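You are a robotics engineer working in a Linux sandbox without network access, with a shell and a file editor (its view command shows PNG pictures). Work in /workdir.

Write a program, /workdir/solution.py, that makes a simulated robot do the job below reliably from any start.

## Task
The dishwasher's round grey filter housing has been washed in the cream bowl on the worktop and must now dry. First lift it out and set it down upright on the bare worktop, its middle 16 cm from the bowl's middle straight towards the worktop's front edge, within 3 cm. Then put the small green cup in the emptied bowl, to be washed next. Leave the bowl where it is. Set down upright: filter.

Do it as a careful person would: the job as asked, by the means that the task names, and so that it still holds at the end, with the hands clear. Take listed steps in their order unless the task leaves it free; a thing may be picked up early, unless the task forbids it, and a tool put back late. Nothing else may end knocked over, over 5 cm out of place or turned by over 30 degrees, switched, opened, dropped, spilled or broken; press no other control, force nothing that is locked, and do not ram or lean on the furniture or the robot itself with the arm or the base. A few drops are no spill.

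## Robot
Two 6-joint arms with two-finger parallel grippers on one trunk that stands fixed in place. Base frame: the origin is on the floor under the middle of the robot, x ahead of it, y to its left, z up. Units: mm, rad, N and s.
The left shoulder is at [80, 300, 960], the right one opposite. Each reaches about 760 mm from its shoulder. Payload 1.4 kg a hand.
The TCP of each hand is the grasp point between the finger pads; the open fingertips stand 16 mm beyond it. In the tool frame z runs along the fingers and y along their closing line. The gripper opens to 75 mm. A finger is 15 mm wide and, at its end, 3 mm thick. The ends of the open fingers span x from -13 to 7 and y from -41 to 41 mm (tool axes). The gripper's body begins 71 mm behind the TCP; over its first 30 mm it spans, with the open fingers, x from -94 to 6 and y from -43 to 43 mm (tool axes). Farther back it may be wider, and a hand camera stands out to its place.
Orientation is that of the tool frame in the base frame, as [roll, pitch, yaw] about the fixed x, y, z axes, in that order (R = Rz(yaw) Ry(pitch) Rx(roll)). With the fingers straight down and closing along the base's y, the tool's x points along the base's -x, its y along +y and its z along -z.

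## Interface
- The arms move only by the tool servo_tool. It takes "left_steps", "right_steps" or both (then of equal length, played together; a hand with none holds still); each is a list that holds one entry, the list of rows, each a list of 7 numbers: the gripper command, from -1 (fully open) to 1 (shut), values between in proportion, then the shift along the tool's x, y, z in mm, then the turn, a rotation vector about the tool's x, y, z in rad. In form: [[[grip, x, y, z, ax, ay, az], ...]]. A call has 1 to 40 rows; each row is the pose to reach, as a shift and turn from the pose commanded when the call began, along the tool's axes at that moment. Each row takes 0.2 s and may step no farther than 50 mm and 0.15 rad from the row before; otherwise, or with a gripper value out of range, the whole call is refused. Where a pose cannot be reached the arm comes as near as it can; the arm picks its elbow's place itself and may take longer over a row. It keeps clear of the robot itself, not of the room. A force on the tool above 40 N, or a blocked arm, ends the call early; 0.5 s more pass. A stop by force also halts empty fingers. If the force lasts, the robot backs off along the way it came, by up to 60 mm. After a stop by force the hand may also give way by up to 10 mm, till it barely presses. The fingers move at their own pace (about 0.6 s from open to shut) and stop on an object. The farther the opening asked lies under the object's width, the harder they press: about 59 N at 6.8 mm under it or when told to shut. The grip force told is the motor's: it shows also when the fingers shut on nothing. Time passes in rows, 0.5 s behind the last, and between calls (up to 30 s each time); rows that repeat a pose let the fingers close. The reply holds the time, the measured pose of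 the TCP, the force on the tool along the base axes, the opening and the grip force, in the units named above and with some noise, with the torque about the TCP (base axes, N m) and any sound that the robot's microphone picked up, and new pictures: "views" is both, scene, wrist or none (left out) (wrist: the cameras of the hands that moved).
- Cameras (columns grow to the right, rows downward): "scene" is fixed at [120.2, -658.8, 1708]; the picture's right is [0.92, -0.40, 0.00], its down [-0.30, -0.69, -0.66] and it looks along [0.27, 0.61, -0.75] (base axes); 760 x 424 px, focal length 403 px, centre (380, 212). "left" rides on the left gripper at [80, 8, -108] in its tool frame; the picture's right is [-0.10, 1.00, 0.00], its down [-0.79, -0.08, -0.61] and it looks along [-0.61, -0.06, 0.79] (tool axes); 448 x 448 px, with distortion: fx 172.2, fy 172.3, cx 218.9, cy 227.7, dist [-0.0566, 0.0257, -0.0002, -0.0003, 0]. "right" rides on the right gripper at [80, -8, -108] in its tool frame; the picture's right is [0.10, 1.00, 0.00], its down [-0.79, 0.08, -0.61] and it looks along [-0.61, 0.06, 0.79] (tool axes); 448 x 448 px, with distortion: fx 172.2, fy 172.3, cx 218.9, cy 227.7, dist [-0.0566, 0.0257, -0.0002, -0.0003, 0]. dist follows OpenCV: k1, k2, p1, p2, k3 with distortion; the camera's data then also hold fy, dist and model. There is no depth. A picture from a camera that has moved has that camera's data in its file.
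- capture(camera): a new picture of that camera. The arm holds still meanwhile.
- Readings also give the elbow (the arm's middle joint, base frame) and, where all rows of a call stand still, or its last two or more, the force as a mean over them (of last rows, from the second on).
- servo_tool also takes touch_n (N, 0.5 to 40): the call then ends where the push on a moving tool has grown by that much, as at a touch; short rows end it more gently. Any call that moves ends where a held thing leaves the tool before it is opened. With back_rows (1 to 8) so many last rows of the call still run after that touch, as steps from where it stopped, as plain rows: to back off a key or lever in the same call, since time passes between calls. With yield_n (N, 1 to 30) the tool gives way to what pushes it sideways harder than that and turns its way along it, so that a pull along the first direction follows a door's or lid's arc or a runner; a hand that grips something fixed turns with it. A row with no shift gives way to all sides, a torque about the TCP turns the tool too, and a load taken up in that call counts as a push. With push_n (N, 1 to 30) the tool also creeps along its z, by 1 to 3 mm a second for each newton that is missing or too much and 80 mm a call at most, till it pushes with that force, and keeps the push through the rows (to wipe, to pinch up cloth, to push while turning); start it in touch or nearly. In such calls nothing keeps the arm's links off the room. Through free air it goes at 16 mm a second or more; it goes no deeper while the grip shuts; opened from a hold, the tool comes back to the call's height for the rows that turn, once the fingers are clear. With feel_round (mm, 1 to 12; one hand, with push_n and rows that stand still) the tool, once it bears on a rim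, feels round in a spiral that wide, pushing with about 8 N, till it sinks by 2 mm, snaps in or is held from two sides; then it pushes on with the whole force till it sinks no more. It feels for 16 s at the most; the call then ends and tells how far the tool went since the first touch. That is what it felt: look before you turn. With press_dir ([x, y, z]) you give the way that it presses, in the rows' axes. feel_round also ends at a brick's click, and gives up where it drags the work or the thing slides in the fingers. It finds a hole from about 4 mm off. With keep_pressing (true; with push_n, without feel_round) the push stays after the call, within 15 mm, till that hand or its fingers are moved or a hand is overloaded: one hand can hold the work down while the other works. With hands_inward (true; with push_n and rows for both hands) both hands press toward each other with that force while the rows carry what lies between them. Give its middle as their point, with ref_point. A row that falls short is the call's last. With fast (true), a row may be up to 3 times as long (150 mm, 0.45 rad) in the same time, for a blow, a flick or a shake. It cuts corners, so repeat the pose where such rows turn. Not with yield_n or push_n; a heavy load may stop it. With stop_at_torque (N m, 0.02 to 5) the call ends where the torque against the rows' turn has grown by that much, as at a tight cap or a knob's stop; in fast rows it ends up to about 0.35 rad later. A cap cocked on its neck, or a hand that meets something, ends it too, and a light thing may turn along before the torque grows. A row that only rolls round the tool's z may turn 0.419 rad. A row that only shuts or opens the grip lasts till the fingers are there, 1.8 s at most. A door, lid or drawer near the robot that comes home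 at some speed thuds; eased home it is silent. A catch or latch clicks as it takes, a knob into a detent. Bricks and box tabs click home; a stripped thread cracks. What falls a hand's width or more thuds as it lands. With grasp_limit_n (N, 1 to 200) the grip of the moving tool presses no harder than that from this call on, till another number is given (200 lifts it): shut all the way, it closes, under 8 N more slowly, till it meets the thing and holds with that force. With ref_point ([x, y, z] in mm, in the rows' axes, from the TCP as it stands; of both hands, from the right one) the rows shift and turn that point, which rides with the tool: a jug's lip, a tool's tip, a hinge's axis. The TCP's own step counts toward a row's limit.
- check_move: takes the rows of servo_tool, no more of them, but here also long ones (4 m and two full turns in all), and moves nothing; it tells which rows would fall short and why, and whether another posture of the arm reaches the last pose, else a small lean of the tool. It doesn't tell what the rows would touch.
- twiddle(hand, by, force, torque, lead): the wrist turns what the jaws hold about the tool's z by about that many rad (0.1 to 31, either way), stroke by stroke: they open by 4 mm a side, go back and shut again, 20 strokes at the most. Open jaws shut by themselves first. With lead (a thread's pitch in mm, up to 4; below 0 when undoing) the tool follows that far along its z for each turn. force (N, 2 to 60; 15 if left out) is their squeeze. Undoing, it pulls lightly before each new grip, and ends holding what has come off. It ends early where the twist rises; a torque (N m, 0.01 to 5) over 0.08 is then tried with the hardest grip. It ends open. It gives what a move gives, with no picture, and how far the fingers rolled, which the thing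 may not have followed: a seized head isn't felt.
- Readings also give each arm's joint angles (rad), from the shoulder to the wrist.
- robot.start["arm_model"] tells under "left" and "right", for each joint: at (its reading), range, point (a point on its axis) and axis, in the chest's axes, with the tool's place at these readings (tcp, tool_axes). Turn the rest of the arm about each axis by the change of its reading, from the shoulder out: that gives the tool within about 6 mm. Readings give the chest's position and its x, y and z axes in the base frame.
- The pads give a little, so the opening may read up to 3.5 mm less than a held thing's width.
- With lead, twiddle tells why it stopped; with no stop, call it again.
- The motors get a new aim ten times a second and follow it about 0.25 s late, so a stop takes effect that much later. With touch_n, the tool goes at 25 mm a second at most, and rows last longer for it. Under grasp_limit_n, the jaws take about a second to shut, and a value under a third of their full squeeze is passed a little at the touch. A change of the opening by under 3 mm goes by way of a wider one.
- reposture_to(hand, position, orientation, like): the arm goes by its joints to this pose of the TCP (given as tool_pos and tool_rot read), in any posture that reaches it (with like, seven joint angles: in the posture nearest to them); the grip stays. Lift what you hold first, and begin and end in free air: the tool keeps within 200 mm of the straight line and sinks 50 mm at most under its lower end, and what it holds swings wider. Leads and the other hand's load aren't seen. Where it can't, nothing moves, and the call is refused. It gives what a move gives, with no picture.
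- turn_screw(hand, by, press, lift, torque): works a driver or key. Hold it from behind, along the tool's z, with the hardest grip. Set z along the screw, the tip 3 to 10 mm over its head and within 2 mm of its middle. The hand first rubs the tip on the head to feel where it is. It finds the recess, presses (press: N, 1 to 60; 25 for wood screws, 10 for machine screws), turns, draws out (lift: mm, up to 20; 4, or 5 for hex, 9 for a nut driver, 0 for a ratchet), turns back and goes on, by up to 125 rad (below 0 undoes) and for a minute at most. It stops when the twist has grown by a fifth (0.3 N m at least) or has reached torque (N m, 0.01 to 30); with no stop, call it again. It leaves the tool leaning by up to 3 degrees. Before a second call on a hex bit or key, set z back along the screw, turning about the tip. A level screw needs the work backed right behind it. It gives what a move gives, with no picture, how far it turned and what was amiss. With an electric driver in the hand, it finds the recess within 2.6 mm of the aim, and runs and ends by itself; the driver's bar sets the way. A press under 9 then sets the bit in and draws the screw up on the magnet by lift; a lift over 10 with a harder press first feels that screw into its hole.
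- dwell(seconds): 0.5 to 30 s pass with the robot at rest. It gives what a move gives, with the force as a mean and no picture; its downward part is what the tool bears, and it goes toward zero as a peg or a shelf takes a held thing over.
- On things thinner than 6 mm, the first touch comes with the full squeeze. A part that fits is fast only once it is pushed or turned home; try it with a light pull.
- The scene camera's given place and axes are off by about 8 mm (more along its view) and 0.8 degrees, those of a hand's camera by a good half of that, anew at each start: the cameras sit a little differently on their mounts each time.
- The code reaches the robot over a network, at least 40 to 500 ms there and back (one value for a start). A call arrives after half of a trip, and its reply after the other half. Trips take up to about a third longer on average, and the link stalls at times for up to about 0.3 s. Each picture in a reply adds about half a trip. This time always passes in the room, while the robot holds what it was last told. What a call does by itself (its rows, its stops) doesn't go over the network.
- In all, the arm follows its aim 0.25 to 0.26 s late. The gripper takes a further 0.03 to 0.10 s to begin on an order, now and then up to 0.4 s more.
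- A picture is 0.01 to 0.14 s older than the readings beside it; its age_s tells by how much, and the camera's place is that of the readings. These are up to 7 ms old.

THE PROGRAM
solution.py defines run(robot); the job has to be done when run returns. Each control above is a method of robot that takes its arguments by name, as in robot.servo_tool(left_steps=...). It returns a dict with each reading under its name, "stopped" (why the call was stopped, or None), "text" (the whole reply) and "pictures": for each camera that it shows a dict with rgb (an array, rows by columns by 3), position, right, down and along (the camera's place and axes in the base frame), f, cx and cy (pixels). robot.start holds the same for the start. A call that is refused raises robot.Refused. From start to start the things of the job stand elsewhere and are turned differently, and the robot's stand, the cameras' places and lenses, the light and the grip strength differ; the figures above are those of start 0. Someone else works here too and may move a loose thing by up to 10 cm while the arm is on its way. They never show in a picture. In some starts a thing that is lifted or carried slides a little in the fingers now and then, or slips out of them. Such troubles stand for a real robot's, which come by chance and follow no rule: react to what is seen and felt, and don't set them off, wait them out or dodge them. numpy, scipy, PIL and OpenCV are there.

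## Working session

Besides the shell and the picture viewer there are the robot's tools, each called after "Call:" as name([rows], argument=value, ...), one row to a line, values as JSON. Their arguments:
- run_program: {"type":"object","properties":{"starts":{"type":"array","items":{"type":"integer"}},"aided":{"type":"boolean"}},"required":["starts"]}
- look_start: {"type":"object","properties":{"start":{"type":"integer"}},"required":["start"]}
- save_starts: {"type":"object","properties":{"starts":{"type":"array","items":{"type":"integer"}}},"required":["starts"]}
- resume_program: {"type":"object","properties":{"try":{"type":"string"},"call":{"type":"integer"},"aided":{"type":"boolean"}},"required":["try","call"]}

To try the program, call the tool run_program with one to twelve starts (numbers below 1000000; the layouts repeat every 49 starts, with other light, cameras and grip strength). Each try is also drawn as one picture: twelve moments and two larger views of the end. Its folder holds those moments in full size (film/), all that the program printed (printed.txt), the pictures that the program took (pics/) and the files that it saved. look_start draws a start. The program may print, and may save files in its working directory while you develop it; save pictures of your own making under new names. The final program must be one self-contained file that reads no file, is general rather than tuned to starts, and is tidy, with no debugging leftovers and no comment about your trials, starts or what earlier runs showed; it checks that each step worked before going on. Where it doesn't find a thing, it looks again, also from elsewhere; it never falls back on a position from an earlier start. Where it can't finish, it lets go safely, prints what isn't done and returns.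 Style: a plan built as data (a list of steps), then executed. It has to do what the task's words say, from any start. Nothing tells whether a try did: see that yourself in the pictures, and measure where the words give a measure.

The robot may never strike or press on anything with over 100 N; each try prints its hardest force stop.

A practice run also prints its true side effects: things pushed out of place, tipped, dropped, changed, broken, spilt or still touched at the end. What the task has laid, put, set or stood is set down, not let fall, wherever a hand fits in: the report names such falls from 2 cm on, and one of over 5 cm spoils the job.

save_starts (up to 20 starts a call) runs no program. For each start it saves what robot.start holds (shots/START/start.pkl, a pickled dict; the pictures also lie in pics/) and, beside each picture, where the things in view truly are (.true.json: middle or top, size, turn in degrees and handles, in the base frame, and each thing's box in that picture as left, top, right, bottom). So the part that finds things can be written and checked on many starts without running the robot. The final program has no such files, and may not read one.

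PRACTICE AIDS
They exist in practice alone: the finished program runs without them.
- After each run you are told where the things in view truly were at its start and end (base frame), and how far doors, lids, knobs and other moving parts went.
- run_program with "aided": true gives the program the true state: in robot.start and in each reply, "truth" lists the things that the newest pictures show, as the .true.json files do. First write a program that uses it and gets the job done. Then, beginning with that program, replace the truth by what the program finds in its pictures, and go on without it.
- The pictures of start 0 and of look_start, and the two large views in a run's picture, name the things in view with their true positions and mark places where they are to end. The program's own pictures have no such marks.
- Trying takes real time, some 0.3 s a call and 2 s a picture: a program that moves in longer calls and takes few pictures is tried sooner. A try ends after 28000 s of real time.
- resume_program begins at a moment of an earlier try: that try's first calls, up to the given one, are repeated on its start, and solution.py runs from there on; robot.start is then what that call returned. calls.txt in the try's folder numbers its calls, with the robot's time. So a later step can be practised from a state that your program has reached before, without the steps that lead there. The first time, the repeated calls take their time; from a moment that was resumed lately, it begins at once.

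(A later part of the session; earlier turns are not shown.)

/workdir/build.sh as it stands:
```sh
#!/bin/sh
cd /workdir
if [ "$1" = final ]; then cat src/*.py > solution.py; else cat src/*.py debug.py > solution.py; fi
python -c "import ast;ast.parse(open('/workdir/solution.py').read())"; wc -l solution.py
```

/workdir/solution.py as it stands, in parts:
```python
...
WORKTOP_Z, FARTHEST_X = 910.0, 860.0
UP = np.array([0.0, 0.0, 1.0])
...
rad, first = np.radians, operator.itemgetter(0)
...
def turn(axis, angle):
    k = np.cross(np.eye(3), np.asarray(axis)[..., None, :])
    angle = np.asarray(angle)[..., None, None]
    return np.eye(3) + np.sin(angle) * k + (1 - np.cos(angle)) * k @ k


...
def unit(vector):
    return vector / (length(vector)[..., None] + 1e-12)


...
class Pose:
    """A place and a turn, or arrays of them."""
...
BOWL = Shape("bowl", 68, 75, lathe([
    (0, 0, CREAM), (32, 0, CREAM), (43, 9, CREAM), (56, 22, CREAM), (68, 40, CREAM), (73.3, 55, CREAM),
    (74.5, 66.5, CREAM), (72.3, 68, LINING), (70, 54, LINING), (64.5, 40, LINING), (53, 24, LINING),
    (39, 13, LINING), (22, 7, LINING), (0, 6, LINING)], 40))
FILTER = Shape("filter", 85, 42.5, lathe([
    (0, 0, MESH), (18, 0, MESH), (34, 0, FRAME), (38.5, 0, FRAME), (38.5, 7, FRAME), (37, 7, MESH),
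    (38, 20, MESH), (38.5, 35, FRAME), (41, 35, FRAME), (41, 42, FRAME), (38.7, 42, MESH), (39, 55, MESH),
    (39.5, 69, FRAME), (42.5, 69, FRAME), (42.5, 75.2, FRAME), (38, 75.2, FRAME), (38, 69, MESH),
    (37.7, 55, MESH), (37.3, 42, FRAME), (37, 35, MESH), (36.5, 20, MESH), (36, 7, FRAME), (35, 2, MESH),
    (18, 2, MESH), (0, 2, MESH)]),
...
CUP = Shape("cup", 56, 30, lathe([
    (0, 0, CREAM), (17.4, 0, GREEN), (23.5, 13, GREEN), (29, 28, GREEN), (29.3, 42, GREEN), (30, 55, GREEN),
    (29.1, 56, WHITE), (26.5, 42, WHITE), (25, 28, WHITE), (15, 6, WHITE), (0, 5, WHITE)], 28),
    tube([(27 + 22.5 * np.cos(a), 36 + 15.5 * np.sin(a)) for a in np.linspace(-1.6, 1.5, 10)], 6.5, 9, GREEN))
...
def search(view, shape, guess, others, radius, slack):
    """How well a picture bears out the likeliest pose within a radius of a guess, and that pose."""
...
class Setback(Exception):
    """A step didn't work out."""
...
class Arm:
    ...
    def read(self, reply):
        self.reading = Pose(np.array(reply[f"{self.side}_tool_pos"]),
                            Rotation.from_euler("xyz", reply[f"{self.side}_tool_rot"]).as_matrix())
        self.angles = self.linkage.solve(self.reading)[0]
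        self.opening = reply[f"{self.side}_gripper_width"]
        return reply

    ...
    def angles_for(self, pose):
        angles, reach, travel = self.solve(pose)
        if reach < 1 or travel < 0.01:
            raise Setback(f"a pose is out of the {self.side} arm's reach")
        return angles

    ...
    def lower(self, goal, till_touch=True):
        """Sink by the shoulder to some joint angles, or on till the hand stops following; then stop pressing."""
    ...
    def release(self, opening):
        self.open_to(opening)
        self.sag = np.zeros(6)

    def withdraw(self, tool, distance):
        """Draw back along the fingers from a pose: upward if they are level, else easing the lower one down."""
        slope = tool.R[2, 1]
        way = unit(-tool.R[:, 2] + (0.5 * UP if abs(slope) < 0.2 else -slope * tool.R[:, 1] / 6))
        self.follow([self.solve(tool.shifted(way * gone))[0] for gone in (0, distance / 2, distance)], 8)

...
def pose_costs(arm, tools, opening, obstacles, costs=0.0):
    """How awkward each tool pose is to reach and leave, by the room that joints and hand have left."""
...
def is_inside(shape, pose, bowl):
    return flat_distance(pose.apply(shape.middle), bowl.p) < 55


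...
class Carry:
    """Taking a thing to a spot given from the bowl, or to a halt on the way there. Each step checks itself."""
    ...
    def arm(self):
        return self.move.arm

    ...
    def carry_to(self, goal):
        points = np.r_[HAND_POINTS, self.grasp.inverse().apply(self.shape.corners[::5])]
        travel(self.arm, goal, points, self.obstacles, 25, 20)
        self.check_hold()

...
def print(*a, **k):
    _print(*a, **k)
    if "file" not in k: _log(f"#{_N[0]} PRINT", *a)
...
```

Call:
run_program(starts=[44,45,46,47,101,9,12,3,11,13,39,41], aided=true)

```text
start 44: the program ran to its end; ended at 142 s after 83 calls; force stops 0; side effects: none; picture: runs/029_start44/film.png
truly, at the start (base frame, mm): dishwasher filter middle [665.0, 150.0, 968.0], turned -90.0 degrees; used espresso cup middle [602.0, -74.0, 938.0], turned -168.0 degrees; used cereal bowl middle [665.0, 150.0, 944.0], turned -90.0 degrees; dishwasher start button middle [349.0, -270.0, 828.0], slid to -0.0 (shut 0.0, open 3.0); dishwasher power button middle [349.0, 60.0, 828.0], slid to -0.0 (shut 0.0, open 3.0); dishwasher program button middle [349.0, -150.0, 828.0], slid to -0.0 (shut 0.0, open 3.0)
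truly, at the end (base frame, mm): dishwasher filter middle [509.0, 148.0, 954.0], turned -97.0 degrees; kitchen unit worktop top [689.0, 283.0, 910.0], turned -90.0 degrees; used espresso cup middle [657.0, 149.0, 946.0], turned -171.0 degrees; used cereal bowl middle [665.0, 150.0, 944.0], turned -90.0 degrees; dishwasher start button middle [349.0, -270.0, 828.0], slid to -0.0 (shut 0.0, open 3.0); used mug middle [500.0, 752.0, 957.0], turned -90.0 degrees
truly, parts that move: dishwasher start button slides from 0 (shut) to 3 (open) mm: -0 at the start, -0 to -0 on the way, -0 at the end; dishwasher power button slides from 0 (shut) to 3 (open) mm: -0 at the start, -0 to -0 on the way, -0 at the end; dishwasher program button slides from 0 (shut) to 3 (open) mm: -0 at the start, -0 to -0 on the way, -0 at the end
Done.

start 45: the program ran to its end; ended at 184 s after 115 calls; force stops 0; side effects: none; picture: runs/029_start45/film.png
truly, at the start (base frame, mm): dishwasher filter middle [670.0, 120.0, 968.0], turned -90.0 degrees; kitchen unit worktop top [739.0, 333.0, 910.0], turned -90.0 degrees; used espresso cup middle [592.0, -181.0, 938.0], turned -30.0 degrees; used cereal bowl middle [670.0, 120.0, 944.0], turned -90.0 degrees; dishwasher power button middle [399.0, 110.0, 828.0], slid to -0.0 (shut 0.0, open 3.0); dishwasher program button middle [399.0, -100.0, 828.0], slid to -0.0 (shut 0.0, open 3.0); used teaspoon middle [715.0, -160.0, 917.0], turned -82.0 degrees; kitchen unit cupboard door middle [429.0, -502.0, 510.0], turned to 0.0 degrees (shut 0.0, open 94.0)
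truly, at the end (base frame, mm): dishwasher filter middle [514.0, 114.0, 954.0], turned -90.0 degrees; kitchen unit worktop top [739.0, 333.0, 910.0], turned -90.0 degrees; used espresso cup middle [687.0, 120.0, 946.0], turned -13.0 degrees; used cereal bowl middle [670.0, 120.0, 944.0], turned -90.0 degrees; dishwasher start button middle [399.0, -220.0, 828.0], slid to -0.0 (shut 0.0, open 3.0)
truly, parts that move: dishwasher power button slides from 0 (shut) to 3 (open) mm: -0 at the start, -0 to -0 on the way, -0 at the end; dishwasher program button slides from 0 (shut) to 3 (open) mm: -0 at the start, -0 to -0 on the way, -0 at the end; kitchen unit cupboard door turns from 0 (shut) to 94 (open) degrees: 0 at the start, 0 to 0 on the way, 0 at the end; dishwasher start button slides from 0 (shut) to 3 (open) mm: -0 at the start, -0 to -0 on the way, -0 at the end
Done.

start 46: the program ran to its end; ended at 145 s after 78 calls; force stops 0; side effects: none; picture: runs/029_start46/film.png
truly, at the start (base frame, mm): dishwasher filter middle [670.0, 227.0, 968.0], turned -90.0 degrees; used espresso cup middle [410.0, -106.0, 938.0], turned 105.0 degrees; used cereal bowl middle [670.0, 227.0, 944.0], turned -90.0 degrees; dishwasher start button middle [399.0, -270.0, 828.0], slid to -0.0 (shut 0.0, open 3.0); dishwasher program button middle [399.0, -150.0, 828.0], slid to -0.0 (shut 0.0, open 3.0); dishwasher power button middle [399.0, 60.0, 828.0], slid to -0.0 (shut 0.0, open 3.0); used teaspoon middle [715.0, -210.0, 917.0], turned -82.0 degrees; cutlery drawer middle [651.0, 554.0, 751.0], slid to 0.0 (shut 0.0, open 420.0)
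truly, at the end (base frame, mm): dishwasher filter middle [516.0, 224.0, 954.0], turned -90.0 degrees; kitchen unit worktop top [739.0, 283.0, 910.0], turned -90.0 degrees; used espresso cup middle [667.0, 237.0, 946.0], turned 124.0 degrees; used cereal bowl middle [670.0, 227.0, 944.0], turned -90.0 degrees; dishwasher start button middle [399.0, -270.0, 828.0], slid to -0.0 (shut 0.0, open 3.0)
truly, parts that move: dishwasher start button slides from 0 (shut) to 3 (open) mm: -0 at the start, -0 to -0 on the way, -0 at the end; dishwasher program button slides from 0 (shut) to 3 (open) mm: -0 at the start, -0 to -0 on the way, -0 at the end; dishwasher power button slides from 0 (shut) to 3 (open) mm: -0 at the start, -0 to -0 on the way, -0 at the end; cutlery drawer slides from 0 (shut) to 420 (open) mm: 0 at the start, 0 to 0 on the way, 0 at the end
Done.

start 47: the program ran to its end; ended at 215 s after 113 calls; force stops 0; side effects: none; picture: runs/029_start47/film.png
truly, at the start (base frame, mm): dishwasher filter middle [670.0, 159.0, 968.0], turned -90.0 degrees; kitchen unit worktop top [739.0, 233.0, 910.0], turned -90.0 degrees; used espresso cup middle [587.0, -201.0, 938.0], turned 176.0 degrees; used cereal bowl middle [670.0, 159.0, 944.0], turned -90.0 degrees; dishwasher start button middle [399.0, -320.0, 828.0], slid to -0.0 (shut 0.0, open 3.0); dishwasher power button middle [399.0, 10.0, 828.0], slid to -0.0 (shut 0.0, open 3.0); used teaspoon middle [715.0, -260.0, 917.0], turned -82.0 degrees; cutlery drawer middle [651.0, 504.0, 751.0], slid to 0.0 (shut 0.0, open 420.0)
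truly, at the end (base frame, mm): dishwasher filter middle [515.0, 157.0, 954.0], turned -99.0 degrees; kitchen unit worktop top [739.0, 233.0, 910.0], turned -90.0 degrees; used espresso cup middle [660.0, 161.0, 946.0], turned 171.0 degrees; used cereal bowl middle [670.0, 159.0, 944.0], turned -90.0 degrees; dishwasher start button middle [399.0, -320.0, 828.0], slid to -0.0 (shut 0.0, open 3.0); dishwasher program button middle [399.0, -200.0, 828.0], slid to -0.0 (shut 0.0, open 3.0)
truly, parts that move: dishwasher start button slides from 0 (shut) to 3 (open) mm: -0 at the start, -0 to -0 on the way, -0 at the end; dishwasher power button slides from 0 (shut) to 3 (open) mm: -0 at the start, -0 to -0 on the way, -0 at the end; cutlery drawer slides from 0 (shut) to 420 (open) mm: 0 at the start, 0 to 0 on the way, 0 at the end; dishwasher program button slides from 0 (shut) to 3 (open) mm: -0 at the start, -0 to -0 on the way, -0 at the end
Done.

start 101: the program ran to its end; ended at 125 s after 77 calls; force stops 0; side effects: none; picture: runs/029_start101/film.png
truly, at the start (base frame, mm): dishwasher filter middle [620.0, 159.0, 968.0], turned -90.0 degrees; used espresso cup middle [400.0, -200.0, 938.0], turned 156.0 degrees; used cereal bowl middle [620.0, 159.0, 944.0], turned -90.0 degrees; dishwasher start button middle [349.0, -320.0, 828.0], slid to -0.0 (shut 0.0, open 3.0); dishwasher program button middle [349.0, -200.0, 828.0], slid to -0.0 (shut 0.0, open 3.0); dishwasher power button middle [349.0, 10.0, 828.0], slid to -0.0 (shut 0.0, open 3.0); tall beer glass middle [685.0, -490.0, 1032.0], turned -90.0 degrees
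truly, at the end (base frame, mm): dishwasher filter middle [465.0, 158.0, 954.0], turned -102.0 degrees; kitchen unit worktop top [689.0, 233.0, 910.0], turned -90.0 degrees; used espresso cup middle [619.0, 166.0, 946.0], turned 167.0 degrees; used cereal bowl middle [620.0, 159.0, 944.0], turned -90.0 degrees; dishwasher start button middle [349.0, -320.0, 828.0], slid to -0.0 (shut 0.0, open 3.0); used mug middle [500.0, 702.0, 957.0], turned -90.0 degrees
truly, parts that move: dishwasher start button slides from 0 (shut) to 3 (open) mm: -0 at the start, -0 to -0 on the way, -0 at the end; dishwasher program button slides from 0 (shut) to 3 (open) mm: -0 at the start, -0 to -0 on the way, -0 at the end; dishwasher power button slides from 0 (shut) to 3 (open) mm: -0 at the start, -0 to -0 on the way, -0 at the end; cutlery drawer slides from 0 (shut) to 420 (open) mm: 0 at the start, 0 to 0 on the way, 0 at the end
Done.

start 9: the program ran to its end; ended at 131 s after 80 calls; force stops 0; side effects: none; picture: runs/029_start9/film.png
truly, at the start (base frame, mm): dishwasher filter middle [699.0, 250.0, 968.0], turned -90.0 degrees; kitchen unit worktop top [689.0, 383.0, 910.0], turned -90.0 degrees; used espresso cup middle [491.0, -46.0, 938.0], turned 170.0 degrees; used cereal bowl middle [699.0, 250.0, 944.0], turned -90.0 degrees; dishwasher power button middle [349.0, 160.0, 828.0], slid to -0.0 (shut 0.0, open 3.0); dishwasher start button middle [349.0, -170.0, 828.0], slid to -0.0 (shut 0.0, open 3.0); dishwasher program button middle [349.0, -50.0, 828.0], slid to -0.0 (shut 0.0, open 3.0)
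truly, at the end (base frame, mm): dishwasher filter middle [543.0, 247.0, 954.0], turned -88.0 degrees; used espresso cup middle [694.0, 245.0, 946.0], turned 173.0 degrees; used cereal bowl middle [699.0, 250.0, 944.0], turned -90.0 degrees
truly, parts that move: dishwasher power button slides from 0 (shut) to 3 (open) mm: -0 at the start, -0 to -0 on the way, -0 at the end; dishwasher start button slides from 0 (shut) to 3 (open) mm: -0 at the start, -0 to -0 on the way, -0 at the end; dishwasher program button slides from 0 (shut) to 3 (open) mm: -0 at the start, -0 to -0 on the way, -0 at the end
Done.

start 12: the program ran to its end; ended at 299 s after 150 calls; force stops 0; side effects: none; picture: runs/029_start12/film.png
truly, at the start (base frame, mm): dishwasher filter middle [620.0, 51.0, 968.0], turned -90.0 degrees; kitchen unit worktop top [689.0, 233.0, 910.0], turned -90.0 degrees; used espresso cup middle [420.0, -289.0, 938.0], turned 159.0 degrees; used cereal bowl middle [620.0, 51.0, 944.0], turned -90.0 degrees; dishwasher start button middle [349.0, -320.0, 828.0], slid to -0.0 (shut 0.0, open 3.0); dishwasher program button middle [349.0, -200.0, 828.0], slid to -0.0 (shut 0.0, open 3.0); dishwasher power button middle [349.0, 10.0, 828.0], slid to -0.0 (shut 0.0, open 3.0)
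truly, at the end (base frame, mm): dishwasher filter middle [464.0, 46.0, 954.0], turned -97.0 degrees; kitchen unit worktop top [689.0, 233.0, 910.0], turned -90.0 degrees; used espresso cup middle [635.0, 60.0, 946.0], turned -15.0 degrees; used cereal bowl middle [620.0, 51.0, 944.0], turned -90.0 degrees; dishwasher start button middle [349.0, -320.0, 828.0], slid to -0.0 (shut 0.0, open 3.0)
truly, parts that move: dishwasher start button slides from 0 (shut) to 3 (open) mm: -0 at the start, -0 to -0 on the way, -0 at the end; dishwasher program button slides from 0 (shut) to 3 (open) mm: -0 at the start, -0 to -0 on the way, -0 at the end; dishwasher power button slides from 0 (shut) to 3 (open) mm: -0 at the start, -0 to -0 on the way, -0 at the end
Setback: the right arm stopped short: stopped in row 10 (right hand): the held thing left the tool; the commanded pose is now the measured one
Setback: the left arm stopped short: stopped in row 9 (left hand): the held thing left the tool; the commanded pose is now the measured one
Setback: the left arm stopped short: stopped in row 12 (left hand): the held thing left the tool; the commanded pose is now the measured one
Done.

start 3: the program ran to its end; ended at 141 s after 79 calls; force stops 0; side effects: none; picture: runs/029_start3/film.png
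truly, at the start (base frame, mm): dishwasher filter middle [620.0, 159.0, 968.0], turned -90.0 degrees; kitchen unit worktop top [689.0, 233.0, 910.0], turned -90.0 degrees; used espresso cup middle [400.0, -200.0, 938.0], turned 156.0 degrees; used cereal bowl middle [620.0, 159.0, 944.0], turned -90.0 degrees; dishwasher start button middle [349.0, -320.0, 828.0], slid to -0.0 (shut 0.0, open 3.0); dishwasher program button middle [349.0, -200.0, 828.0], slid to -0.0 (shut 0.0, open 3.0); dishwasher power button middle [349.0, 10.0, 828.0], slid to -0.0 (shut 0.0, open 3.0)
truly, at the end (base frame, mm): dishwasher filter middle [467.0, 155.0, 954.0], turned -91.0 degrees; kitchen unit worktop top [689.0, 233.0, 910.0], turned -90.0 degrees; used espresso cup middle [612.0, 165.0, 946.0], turned 172.0 degrees; used cereal bowl middle [620.0, 159.0, 944.0], turned -90.0 degrees; dishwasher start button middle [349.0, -320.0, 828.0], slid to -0.0 (shut 0.0, open 3.0); dishwasher program button middle [349.0, -200.0, 828.0], slid to -0.0 (shut 0.0, open 3.0)
truly, parts that move: dishwasher start button slides from 0 (shut) to 3 (open) mm: -0 at the start, -0 to -0 on the way, -0 at the end; dishwasher program button slides from 0 (shut) to 3 (open) mm: -0 at the start, -0 to -0 on the way, -0 at the end; dishwasher power button slides from 0 (shut) to 3 (open) mm: -0 at the start, -0 to -0 on the way, -0 at the end
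Done.

start 11: the program ran to its end; ended at 205 s after 100 calls; force stops 0; side effects: none; picture: runs/029_start11/film.png
truly, at the start (base frame, mm): dishwasher filter middle [620.0, 142.0, 968.0], turned -90.0 degrees; kitchen unit worktop top [689.0, 233.0, 910.0], turned -90.0 degrees; used espresso cup middle [374.0, -180.0, 938.0], turned 32.0 degrees; used cereal bowl middle [620.0, 142.0, 944.0], turned -90.0 degrees; dishwasher start button middle [349.0, -320.0, 828.0], slid to -0.0 (shut 0.0, open 3.0); dishwasher program button middle [349.0, -200.0, 828.0], slid to -0.0 (shut 0.0, open 3.0); dishwasher power button middle [349.0, 10.0, 828.0], slid to -0.0 (shut 0.0, open 3.0)
truly, at the end (base frame, mm): dishwasher filter middle [463.0, 138.0, 954.0], turned -102.0 degrees; kitchen unit worktop top [689.0, 233.0, 910.0], turned -90.0 degrees; used espresso cup middle [633.0, 148.0, 946.0], turned 17.0 degrees; used cereal bowl middle [620.0, 142.0, 944.0], turned -90.0 degrees; dishwasher start button middle [349.0, -320.0, 828.0], slid to -0.0 (shut 0.0, open 3.0); dishwasher program button middle [349.0, -200.0, 828.0], slid to -0.0 (shut 0.0, open 3.0)
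truly, parts that move: dishwasher start button slides from 0 (shut) to 3 (open) mm: -0 at the start, -0 to -0 on the way, -0 at the end; dishwasher program button slides from 0 (shut) to 3 (open) mm: -0 at the start, -0 to -0 on the way, -0 at the end; dishwasher power button slides from 0 (shut) to 3 (open) mm: -0 at the start, -0 to -0 on the way, -0 at the end
Setback: the left arm stopped short: stopped in row 9 (left hand): the held thing left the tool; the commanded pose is now the measured one
Done.

start 13: the program ran to its end; ended at 151 s after 79 calls; force stops 0; side effects: none; picture: runs/029_start13/film.png
truly, at the start (base frame, mm): dishwasher filter middle [632.0, 200.0, 968.0], turned -90.0 degrees; kitchen unit worktop top [739.0, 333.0, 910.0], turned -90.0 degrees; used espresso cup middle [446.0, -168.0, 938.0], turned -147.0 degrees; used cereal bowl middle [632.0, 200.0, 944.0], turned -90.0 degrees; dishwasher power button middle [399.0, 110.0, 828.0], slid to -0.0 (shut 0.0, open 3.0); dishwasher program button middle [399.0, -100.0, 828.0], slid to -0.0 (shut 0.0, open 3.0); used teaspoon middle [715.0, -160.0, 917.0], turned -82.0 degrees; kitchen unit cupboard door middle [429.0, -502.0, 510.0], turned to 0.0 degrees (shut 0.0, open 94.0)
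truly, at the end (base frame, mm): dishwasher filter middle [474.0, 195.0, 954.0], turned -101.0 degrees; kitchen unit worktop top [739.0, 333.0, 910.0], turned -90.0 degrees; used espresso cup middle [636.0, 196.0, 946.0], turned -91.0 degrees; used cereal bowl middle [632.0, 200.0, 944.0], turned -90.0 degrees; dishwasher start button middle [399.0, -220.0, 828.0], slid to -0.0 (shut 0.0, open 3.0)
truly, parts that move: dishwasher power button slides from 0 (shut) to 3 (open) mm: -0 at the start, -0 to -0 on the way, -0 at the end; dishwasher program button slides from 0 (shut) to 3 (open) mm: -0 at the start, -0 to -0 on the way, -0 at the end; kitchen unit cupboard door turns from 0 (shut) to 94 (open) degrees: 0 at the start, 0 to 0 on the way, 0 at the end; dishwasher start button slides from 0 (shut) to 3 (open) mm: -0 at the start, -0 to -0 on the way, -0 at the end
Done.

start 39: the program ran to its end; ended at 146 s after 79 calls; force stops 0; side effects: none; picture: runs/029_start39/film.png
truly, at the start (base frame, mm): dishwasher filter middle [711.0, 350.0, 968.0], turned -90.0 degrees; kitchen unit worktop top [689.0, 483.0, 910.0], turned -90.0 degrees; used espresso cup middle [574.0, 81.0, 938.0], turned 177.0 degrees; used cereal bowl middle [711.0, 350.0, 944.0], turned -90.0 degrees; dishwasher power button middle [349.0, 260.0, 828.0], slid to -0.0 (shut 0.0, open 3.0); dishwasher program button middle [349.0, 50.0, 828.0], slid to -0.0 (shut 0.0, open 3.0); dish brush middle [610.0, -540.0, 930.0], turned 2.0 degrees; dishwasher start button middle [349.0, -70.0, 828.0], slid to -0.0 (shut 0.0, open 3.0); detergent tablet middle [657.0, -382.0, 921.0], turned -90.0 degrees
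truly, at the end (base frame, mm): dishwasher filter middle [555.0, 351.0, 954.0], turned -91.0 degrees; kitchen unit worktop top [689.0, 483.0, 910.0], turned -90.0 degrees; used espresso cup middle [709.0, 349.0, 946.0], turned -132.0 degrees; used cereal bowl middle [711.0, 350.0, 944.0], turned -90.0 degrees; dish brush middle [610.0, -540.0, 930.0], turned 2.0 degrees
truly, parts that move: dishwasher power button slides from 0 (shut) to 3 (open) mm: -0 at the start, -0 to -0 on the way, -0 at the end; dishwasher program button slides from 0 (shut) to 3 (open) mm: -0 at the start, -0 to -0 on the way, -0 at the end; dishwasher start button slides from 0 (shut) to 3 (open) mm: -0 at the start, -0 to -0 on the way, -0 at the end
Done.

start 41: the program ran to its end; ended at 205 s after 116 calls; force stops 0; side effects: none; picture: runs/029_start41/film.png
truly, at the start (base frame, mm): dishwasher filter middle [692.0, 150.0, 968.0], turned -90.0 degrees; kitchen unit worktop top [689.0, 283.0, 910.0], turned -90.0 degrees; used espresso cup middle [559.0, -165.0, 938.0], turned 163.0 degrees; used cereal bowl middle [692.0, 150.0, 944.0], turned -90.0 degrees; dishwasher start button middle [349.0, -270.0, 828.0], slid to -0.0 (shut 0.0, open 3.0); dishwasher power button middle [349.0, 60.0, 828.0], slid to -0.0 (shut 0.0, open 3.0); dishwasher program button middle [349.0, -150.0, 828.0], slid to -0.0 (shut 0.0, open 3.0); tall beer glass middle [685.0, -440.0, 1032.0], turned -90.0 degrees
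truly, at the end (base frame, mm): dishwasher filter middle [533.0, 149.0, 954.0], turned -92.0 degrees; used espresso cup middle [691.0, 159.0, 946.0], turned 161.0 degrees; used cereal bowl middle [692.0, 151.0, 944.0], turned -91.0 degrees; dishwasher start button middle [349.0, -270.0, 828.0], slid to -0.0 (shut 0.0, open 3.0); used mug middle [500.0, 752.0, 957.0], turned -90.0 degrees
truly, parts that move: dishwasher start button slides from 0 (shut) to 3 (open) mm: -0 at the start, -0 to -0 on the way, -0 at the end; dishwasher power button slides from 0 (shut) to 3 (open) mm: -0 at the start, -0 to -0 on the way, -0 at the end; dishwasher program button slides from 0 (shut) to 3 (open) mm: -0 at the start, -0 to -0 on the way, -0 at the end
Done.
```

```bash
cd /workdir && python - <<'EOF'
import glob,re,numpy as np
rows=[]; sights=[]
for f in sorted(glob.glob('runs/029*/trace.txt')):
    L=open(f).read().split('\n'); step=''; z=None
    for l in L:
        m=re.search(r'STEP (\w+)',l)
        if m: step=m.group(1)
        m=re.search(r' at \[([^\]]*)\]',l)
        if m: z=float(m.group(1).split()[2])
        m=re.search(r'search (\w+) r(45|20) fit (\S+) d\[([^\]]*)\]',l)
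        if m and step=='bring':
            d=np.array(m.group(4).split(),float); rows.append(f'z{z-910:.0f} f{m.group(3)} d{np.hypot(*d[:2]):.0f}')
        if m and step in('close_in','look_from_above'): sights.append((float(m.group(3)),step[:5],m.group(1),f[9:16]))
print('; '.join(rows)); print(sorted(sights)[:6],len(sights))
EOF
cat > perch.py <<'EOF'


# ======================================================================== practice: perch the cup on the two rims once
_TIPPED = []
_bring = Carry.bring
def _tip(c):
    if c.shape is not CUP or _TIPPED or not is_inside(CUP, c.move.place, c.room.poses[BOWL]):
        return _bring(c)
    _TIPPED.append(1); _bring(c)
    b, f = c.room.poses[BOWL].p, c.room.poses[FILTER].p
    spot = b + unit(f - b) * 84; spot[2] = WORKTOP_Z + 66
    yaws = rad(np.arange(160, 201, 5))
    tools = Pose(np.tile(spot, (len(yaws), 1)), turn(UP, yaws)) @ c.grasp
    k = np.argmin(pose_costs(c.arm, tools, 75, []) + (yaws - np.pi) ** 2)
    goal = c.arm.angles_for(tools[k]); c.carry_to(goal); c.arm.lower(goal); c.arm.release(75); c.arm.withdraw(c.arm.tool, 60)
    c.room.dropped.add(CUP); c.grasp = None
    raise Setback("practice perch")
Carry.bring = _tip
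EOF
./build.sh; cat perch.py >> solution.py
```

```text
z161 f0.76 d29; z155 f0.73 d4; z154 f0.84 d9; z161 f0.65 d15; z161 f0.76 d23; z155 f0.62 d4; z158 f0.69 d18; z156 f0.79 d41; z157 f0.78 d9; z159 f0.67 d21; z156 f0.78 d15; z160 f0.64 d11
[(0.61, 'close', 'cup', 'start41'), (0.61, 'look_', 'bowl', 'start13'), (0.62, 'close', 'cup', 'start12'), (0.62, 'look_', 'cup', 'start12'), (0.62, 'look_', 'cup', 'start3/'), (0.64, 'look_', 'cup', 'start12')] 97
1457 solution.py
```

Call:
run_program(starts=[44,9,3], aided=true)

```text
start 44: the program ran to its end; ended at 328 s after 171 calls; force stops 0; side effects: none; picture: runs/030_start44/film.png
truly, at the start (base frame, mm): dishwasher filter middle [665.0, 150.0, 968.0], turned -90.0 degrees; used espresso cup middle [602.0, -74.0, 938.0], turned -168.0 degrees; used cereal bowl middle [665.0, 150.0, 944.0], turned -90.0 degrees; dishwasher start button middle [349.0, -270.0, 828.0], slid to -0.0 (shut 0.0, open 3.0); dishwasher power button middle [349.0, 60.0, 828.0], slid to -0.0 (shut 0.0, open 3.0); dishwasher program button middle [349.0, -150.0, 828.0], slid to -0.0 (shut 0.0, open 3.0)
truly, at the end (base frame, mm): dishwasher filter middle [508.0, 150.0, 954.0], turned -97.0 degrees; kitchen unit worktop top [689.0, 283.0, 910.0], turned -90.0 degrees; used espresso cup middle [660.0, 149.0, 946.0], turned 144.0 degrees; used cereal bowl middle [665.0, 150.0, 944.0], turned -90.0 degrees; dishwasher start button middle [349.0, -270.0, 828.0], slid to -0.0 (shut 0.0, open 3.0); used mug middle [500.0, 752.0, 957.0], turned -90.0 degrees
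truly, parts that move: dishwasher start button slides from 0 (shut) to 3 (open) mm: -0 at the start, -0 to -0 on the way, -0 at the end; dishwasher power button slides from 0 (shut) to 3 (open) mm: -0 at the start, -0 to -0 on the way, -0 at the end; dishwasher program button slides from 0 (shut) to 3 (open) mm: -0 at the start, -0 to -0 on the way, -0 at the end
Setback: practice perch
Setback: the cup can't be made out in the bowl
Setback: the cup can't be made out in the bowl
Setback: the cup can't be made out in the bowl
Setback: the cup isn't where the left hand looks for it
Setback: the cup isn't where the left hand looks for it
Done.

start 9: the program ran to its end; ended at 345 s after 198 calls; force stops 0; side effects: none; picture: runs/030_start9/film.png
truly, at the start (base frame, mm): dishwasher filter middle [699.0, 250.0, 968.0], turned -90.0 degrees; kitchen unit worktop top [689.0, 383.0, 910.0], turned -90.0 degrees; used espresso cup middle [491.0, -46.0, 938.0], turned 170.0 degrees; used cereal bowl middle [699.0, 250.0, 944.0], turned -90.0 degrees; dishwasher power button middle [349.0, 160.0, 828.0], slid to -0.0 (shut 0.0, open 3.0); dishwasher start button middle [349.0, -170.0, 828.0], slid to -0.0 (shut 0.0, open 3.0); dishwasher program button middle [349.0, -50.0, 828.0], slid to -0.0 (shut 0.0, open 3.0)
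truly, at the end (base frame, mm): dishwasher filter middle [541.0, 245.0, 954.0], turned -88.0 degrees; used espresso cup middle [605.0, 240.0, 1002.0], turned -178.0 degrees; used cereal bowl middle [699.0, 250.0, 944.0], turned -90.0 degrees
truly, parts that move: dishwasher power button slides from 0 (shut) to 3 (open) mm: -0 at the start, -0 to -0 on the way, -0 at the end; dishwasher start button slides from 0 (shut) to 3 (open) mm: -0 at the start, -0 to -0 on the way, -0 at the end; dishwasher program button slides from 0 (shut) to 3 (open) mm: -0 at the start, -0 to -0 on the way, -0 at the end
Setback: practice perch
Setback: the cup can't be made out in the bowl
Setback: the cup isn't where the left hand looks for it
Setback: the cup isn't where the left hand looks for it
Setback: the cup isn't where the left hand looks for it
Setback: the cup isn't where the left hand looks for it
Setback: the cup isn't where the left hand looks for it
Setback: the cup isn't where the left hand looks for it
Setback: the cup isn't where the left hand looks for it
Setback: the cup isn't where the left hand looks for it
Setback: the cup isn't where the left hand looks for it
Not done: put the cup in the bowl

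start 3: the program ran to its end; ended at 430 s after 201 calls; force stops 0; side effects: none; picture: runs/030_start3/film.png
truly, at the start (base frame, mm): dishwasher filter middle [620.0, 159.0, 968.0], turned -90.0 degrees; kitchen unit worktop top [689.0, 233.0, 910.0], turned -90.0 degrees; used espresso cup middle [400.0, -200.0, 938.0], turned 156.0 degrees; used cereal bowl middle [620.0, 159.0, 944.0], turned -90.0 degrees; dishwasher start button middle [349.0, -320.0, 828.0], slid to -0.0 (shut 0.0, open 3.0); dishwasher program button middle [349.0, -200.0, 828.0], slid to -0.0 (shut 0.0, open 3.0); dishwasher power button middle [349.0, 10.0, 828.0], slid to -0.0 (shut 0.0, open 3.0)
truly, at the end (base frame, mm): dishwasher filter middle [466.0, 155.0, 954.0], turned -91.0 degrees; kitchen unit worktop top [689.0, 233.0, 910.0], turned -90.0 degrees; used espresso cup middle [525.0, 162.0, 1002.0], turned -180.0 degrees; used cereal bowl middle [620.0, 159.0, 944.0], turned -90.0 degrees; dishwasher start button middle [349.0, -320.0, 828.0], slid to -0.0 (shut 0.0, open 3.0); dishwasher program button middle [349.0, -200.0, 828.0], slid to -0.0 (shut 0.0, open 3.0)
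truly, parts that move: dishwasher start button slides from 0 (shut) to 3 (open) mm: -0 at the start, -0 to -0 on the way, -0 at the end; dishwasher program button slides from 0 (shut) to 3 (open) mm: -0 at the start, -0 to -0 on the way, -0 at the end; dishwasher power button slides from 0 (shut) to 3 (open) mm: -0 at the start, -0 to -0 on the way, -0 at the end
Setback: practice perch
Setback: the cup can't be made out in the bowl
Setback: the cup can't be made out in the bowl
Setback: the cup can't be made out in the bowl
Setback: the cup isn't where the left hand looks for it
Setback: the cup can't be made out in the bowl
Setback: the cup can't be made out in the bowl
Setback: the cup isn't where the left hand looks for it
Setback: the cup can't be made out in the bowl
Setback: the cup can't be made out in the bowl
Setback: the cup can't be made out in the bowl
Not done: put the cup in the bowl
```

```bash
cd /workdir && for s in 9 3 44; do echo == $s; sed -n '/PRINT Setback: practice/,$p' runs/030_start$s/trace.txt | grep -E "PRINT|SURVEY|search cup|fallen cup|choose cup|sight cup" | sed -E "s/\{'bowl.*'cup'/cup/; s/ +/ /g; s/Setback: //" | cut -c1-125 | awk '!/r420|r40 /' | head -34; done; grep " truth" runs/030_start9/trace.txt | tail -1
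```

```text
== 9
#70 PRINT practice perch
 #76 search cup r20 fit 0.01 d[-5.2 -3.2 -0.2] [708.9 236.7 916.8] lean[-0. -0.] yaw-139
#78 SURVEY cup: '[714. 239.9 917. ] lean[0. 0.] yaw0'}
 choose cup left cost 2.80 az-30 t60 r16 -> az-30 t60 r16 place [714. 239.9 917. ] lean[0. 0.] yaw0
 #82 fallen cup fit 0.14 [733. 227.1 929.3] lean[-24.2 -36.2] yaw-118
#82 PRINT the cup can't be made out in the bowl
 #88 search cup r20 fit 0.00 d[-5.2 -4. -0. ] [709.5 236.7 917. ] lean[0. 0.] yaw-120
#90 SURVEY cup: '[714.7 240.6 917. ] lean[0. 0.] yaw0'}
 choose cup left cost 1.62 az30 t55 r24 -> az-30 t55 r36 place [714.7 240.6 917. ] lean[0. 0.] yaw-60
#94 PRINT the cup isn't where the left hand looks for it
 #100 search cup r20 fit 0.00 d[-1.9 -2.2 -0. ] [711.7 237.1 917. ] lean[-0. 0.] yaw-112
#102 SURVEY cup: '[713.7 239.3 917. ] lean[0. 0.] yaw0'}
 choose cup left cost 1.72 az-30 t50 r19 -> az-30 t50 r19 place [713.7 239.3 917. ] lean[0. 0.] yaw0
#106 PRINT the cup isn't where the left hand looks for it
 #112 search cup r20 fit 0.00 d[-1. -4.4 -0.1] [713.5 235.5 916.9] lean[-0. -0.] yaw-113
#114 SURVEY cup: '[714.4 240. 917. ] lean[0. 0.] yaw0'}
 choose cup left cost 2.22 az30 t55 r24 -> az-30 t55 r36 place [714.4 240. 917. ] lean[0. 0.] yaw-60
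#118 PRINT the cup isn't where the left hand looks for it
 #124 search cup r20 fit 0.01 d[-5.2 -3.7 -0. ] [709.3 236.7 917. ] lean[-0. 0.] yaw157
#126 SURVEY cup: '[714.6 240.4 917. ] lean[0. 0.] yaw0'}
 choose cup left cost 2.35 az-40 t55 r20 -> az-30 t55 r36 place [714.6 240.4 917. ] lean[0. 0.] yaw10
#130 PRINT the cup isn't where the left hand looks for it
 #136 search cup r20 fit 0.00 d[-4.8 -4.1 0. ] [709.4 236.1 917. ] lean[-0. 0.] yaw-81
#138 SURVEY cup: '[714.3 240.3 917. ] lean[0. 0.] yaw0'}
 choose cup left cost 2.79 az-30 t50 r18 -> az-30 t50 r18 place [714.3 240.3 917. ] lean[0. 0.] yaw0
#142 PRINT the cup isn't where the left hand looks for it
 #148 search cup r20 fit 0.01 d[-4.5 -3.2 -0.1] [709.2 236.4 916.9] lean[0. 0.] yaw143
#150 SURVEY cup: '[713.8 239.6 917. ] lean[0. 0.] yaw0'}
 choose cup left cost 2.83 az30 t55 r25 -> az-30 t55 r37 place [713.8 239.6 917. ] lean[0. 0.] yaw-60
#154 PRINT the cup isn't where the left hand looks for it
 #160 search cup r20 fit 0.01 d[-4.8 -3.8 -0.1] [709.4 236.5 916.9] lean[-0. 0.] yaw-143
#162 SURVEY cup: '[714.2 240.3 917. ] lean[0. 0.] yaw0'}
 choose cup left cost 3.39 az30 t55 r24 -> az-30 t55 r36 place [714.2 240.3 917. ] lean[0. 0.] yaw-60
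#166 PRINT the cup isn't where the left hand looks for it
== 3
#73 PRINT practice perch
 #79 search cup r20 fit 0.14 d[-10.9 10.8 0.1] [622.2 174.5 917.1] lean[-0. -0.1] yaw-151
#81 SURVEY cup: '[633. 163.7 917. ] lean[0. 0.] yaw0'}
 choose cup left cost 0.53 az-40 t45 r45 -> az-40 t45 r45 place [633. 163.7 917. ] lean[0. 0.] yaw0
 #85 fallen cup fit 0.00 [677.1 120.7 933.1] lean[-61.4 34.3] yaw-7
#85 PRINT the cup can't be made out in the bowl
 #91 search cup r20 fit 0.15 d[-18.4 13.7 -0.2] [618. 177.5 916.8] lean[0. 0.1] yaw-146
 #91 search cup r105 fit 0.61 d[-94.8 5.1 -0.4] [541.8 168.8 977.6] lean[-0. -0.3] yaw-179
 #91 search cup r130 fit 0.58 d[-64.9 12.6 -0.5] [608.3 152.8 909.5] lean[0.1 0. ] yaw170
 #91 fallen cup fit 0.41 [583.6 168.9 925.8] lean[ 58. -30.8] yaw116
 #91 fallen cup fit 0.45 [596.2 148.5 925.2] lean[ 32.2 -56. ] yaw92
 #91 fallen cup fit 0.61 [626. 154. 919.4] lean[ 1.3 -19.6] yaw-176
#93 SURVEY cup: '[636.4 163.8 917. ] lean[0. 0.] yaw0'}
 choose cup left cost 1.18 az-30 t45 r37 -> az-30 t45 r37 place [636.4 163.8 917. ] lean[0. 0.] yaw0
 #97 fallen cup fit 0.00 [700. 129.1 924.1] lean[-38.1 -21.4] yaw-175
#97 PRINT the cup can't be made out in the bowl
 #103 search cup r20 fit 0.15 d[-6.7 10.4 0.2] [627. 174.1 917.2] lean[-0. -0.1] yaw-151
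#105 SURVEY cup: '[633.7 163.7 917. ] lean[0. 0.] yaw0'}
 choose cup left cost 1.44 az30 t50 r17 -> az-40 t50 r46 place [633.7 163.7 917. ] lean[0. 0.] yaw-70
 #109 fallen cup fit 0.31 [611.6 172.2 926.1] lean[-14.8 -10.2] yaw178
#109 PRINT the cup can't be made out in the bowl
 #115 search cup r20 fit 0.16 d[-8.1 1.8 -0.2] [626. 165.4 916.8] lean[-0. 0.] yaw-171
#117 SURVEY cup: '[634.1 163.6 917. ] lean[0. 0.] yaw0'}
 choose cup left cost 1.34 az-60 t50 r35 -> az-40 t50 r69 place [634.1 163.6 917. ] lean[0. 0.] yaw20
#121 PRINT the cup isn't where the left hand looks for it
 #127 search cup r20 fit 0.10 d[-10.1 7.8 -0.3] [622.5 171.5 916.7] lean[-0. 0.1] yaw-142
#129 SURVEY cup: '[632.7 163.8 917. ] lean[0. 0.] yaw0'}
 choose cup left cost 1.40 az0 t35 r19 -> az-40 t35 r12 place [632.7 163.8 917. ] lean[0. 0.] yaw-40
 #133 fallen cup fit 0.10 [601.6 166.1 949.4] lean[-46.3 77.9] yaw121
#133 PRINT the cup can't be made out in the bowl
 #139 search cup r20 fit 0.11 d[-14.2 8.9 0. ] [619.9 172.3 917. ] lean[-0. -0.] yaw-156
#141 SURVEY cup: '[634.1 163.4 917. ] lean[0. 0.] yaw0'}
 choose cup left cost 1.76 az40 t55 r24 -> az-40 t55 r90 place [634.1 163.4 917. ] lean[0. 0.] yaw-80
 #145 fallen cup fit 0.28 [611.5 166.8 943.7] lean[-73.7 51.3] yaw145
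== 44
#69 PRINT practice perch
 #75 search cup r20 fit 0.01 d[-3.4 -0.9 -0.2] [653.3 187.7 916.8] lean[0. 0.] yaw-131
#77 SURVEY cup: '[656.7 188.6 917. ] lean[0. 0.] yaw0'}
 choose cup left cost 0.99 az-40 t50 r21 -> az-40 t50 r21 place [656.7 188.6 917. ] lean[0. 0.] yaw0
 #81 fallen cup fit 0.17 [667.8 173.4 937.2] lean[-33.2 -59.9] yaw-114
#81 PRINT the cup can't be made out in the bowl
 #87 search cup r20 fit 0.01 d[-1.1 -2.4 -0.2] [655. 185.6 916.8] lean[-0. 0.] yaw-127
#89 SURVEY cup: '[656.1 188. 917. ] lean[0. 0.] yaw0'}
 choose cup left cost 1.39 az-40 t50 r31 -> az-40 t50 r31 place [656.1 188. 917. ] lean[0. 0.] yaw0
 #93 fallen cup fit 0.19 [674.8 165.1 935.5] lean[-34.6 -59.9] yaw-116
#93 PRINT the cup can't be made out in the bowl
 #99 search cup r20 fit 0.01 d[-1.2 -0.2 0.2] [655.3 188.4 917.2] lean[-0. 0.] yaw-101
#101 SURVEY cup: '[656.6 188.6 917. ] lean[0. 0.] yaw0'}
 choose cup left cost 1.65 az30 t55 r14 -> az-40 t55 r47 place [656.6 188.6 917. ] lean[0. 0.] yaw-70
 #105 fallen cup fit 0.13 [690.3 210.9 931.7] lean[ 36.1 -58.4] yaw122
#105 PRINT the cup can't be made out in the bowl
 #111 search cup r20 fit 0.02 d[-4.1 -1.7 -0. ] [652.1 186.4 917. ] lean[-0. 0.] yaw-127
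#113 SURVEY cup: '[656.3 188.1 917. ] lean[0. 0.] yaw0'}
 choose cup left cost 2.23 az-30 t55 r43 -> az-40 t55 r32 place [656.3 188.1 917. ] lean[0. 0.] yaw-10
#117 PRINT the cup isn't where the left hand looks for it
 #123 search cup r20 fit 0.00 d[ 2.4 -1.9 -0. ] [658.8 186.3 917. ] lean[ 0. -0.] yaw89
#125 SURVEY cup: '[656.4 188.2 917. ] lean[0. 0.] yaw0'}
 choose cup left cost 2.61 az-50 t55 r17 -> az-40 t55 r32 place [656.4 188.2 917. ] lean[0. 0.] yaw10
#129 PRINT the cup isn't where the left hand looks for it
 #135 search cup r20 fit 0.01 d[-1.6 -2.8 0.1] [654.1 185.2 917.1] lean[-0. 0.] yaw-136
 #135 search cup r105 fit 0.84 d[-92.6 -4.7 0. ] [563.2 183.4 978. ] lean[ 0. -0.1] yaw-169
 #135 search cup r130 fit 0.59 d[-80. 64. 0.3] [576.4 252.3 910.3] lean[ 0.2 -0. ] yaw-60
 #135 fallen cup fit 0.61 [606.1 253.4 929.3] lean[ -2.1 -72. ] yaw-92
 #135 fallen cup fit 0.54 [605.1 251.9 926.9] lean[ -3.8 -67.1] yaw-93
 #135 fallen cup fit 0.03 [654.3 204.5 925.8] lean[46.5 1. ] yaw-164
#137 SURVEY cup: '[563.2 183.4 978. ] lean[0. 0.] yaw-169'}
 choose cup left cost 0.99 az1 t60 r114 -> az-40 t60 r50 place [655.8 188. 917. ] lean[0. 0.] yaw150
 #141 search cup r45 fit 0.66 d[-26.6 6. 18.7] [538.2 188.2 996.8] lean[-2.5 -3.1] yaw-169
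 #141 sight cup moved False shift [ 2. 43.2 -15.2] twist [0.4 9. 0.1] [563.2 183.4 978. ] lean[-0. -0.] yaw-169
  #196 truth [('filter', [541.0, 245.0, 954.0], -88.0, 0), ('cup', [605.0, 240.0, 1002.0], -178.0, 14), ('bowl', [699.0, 250.0, 944.0], -90.0, 0)]
```

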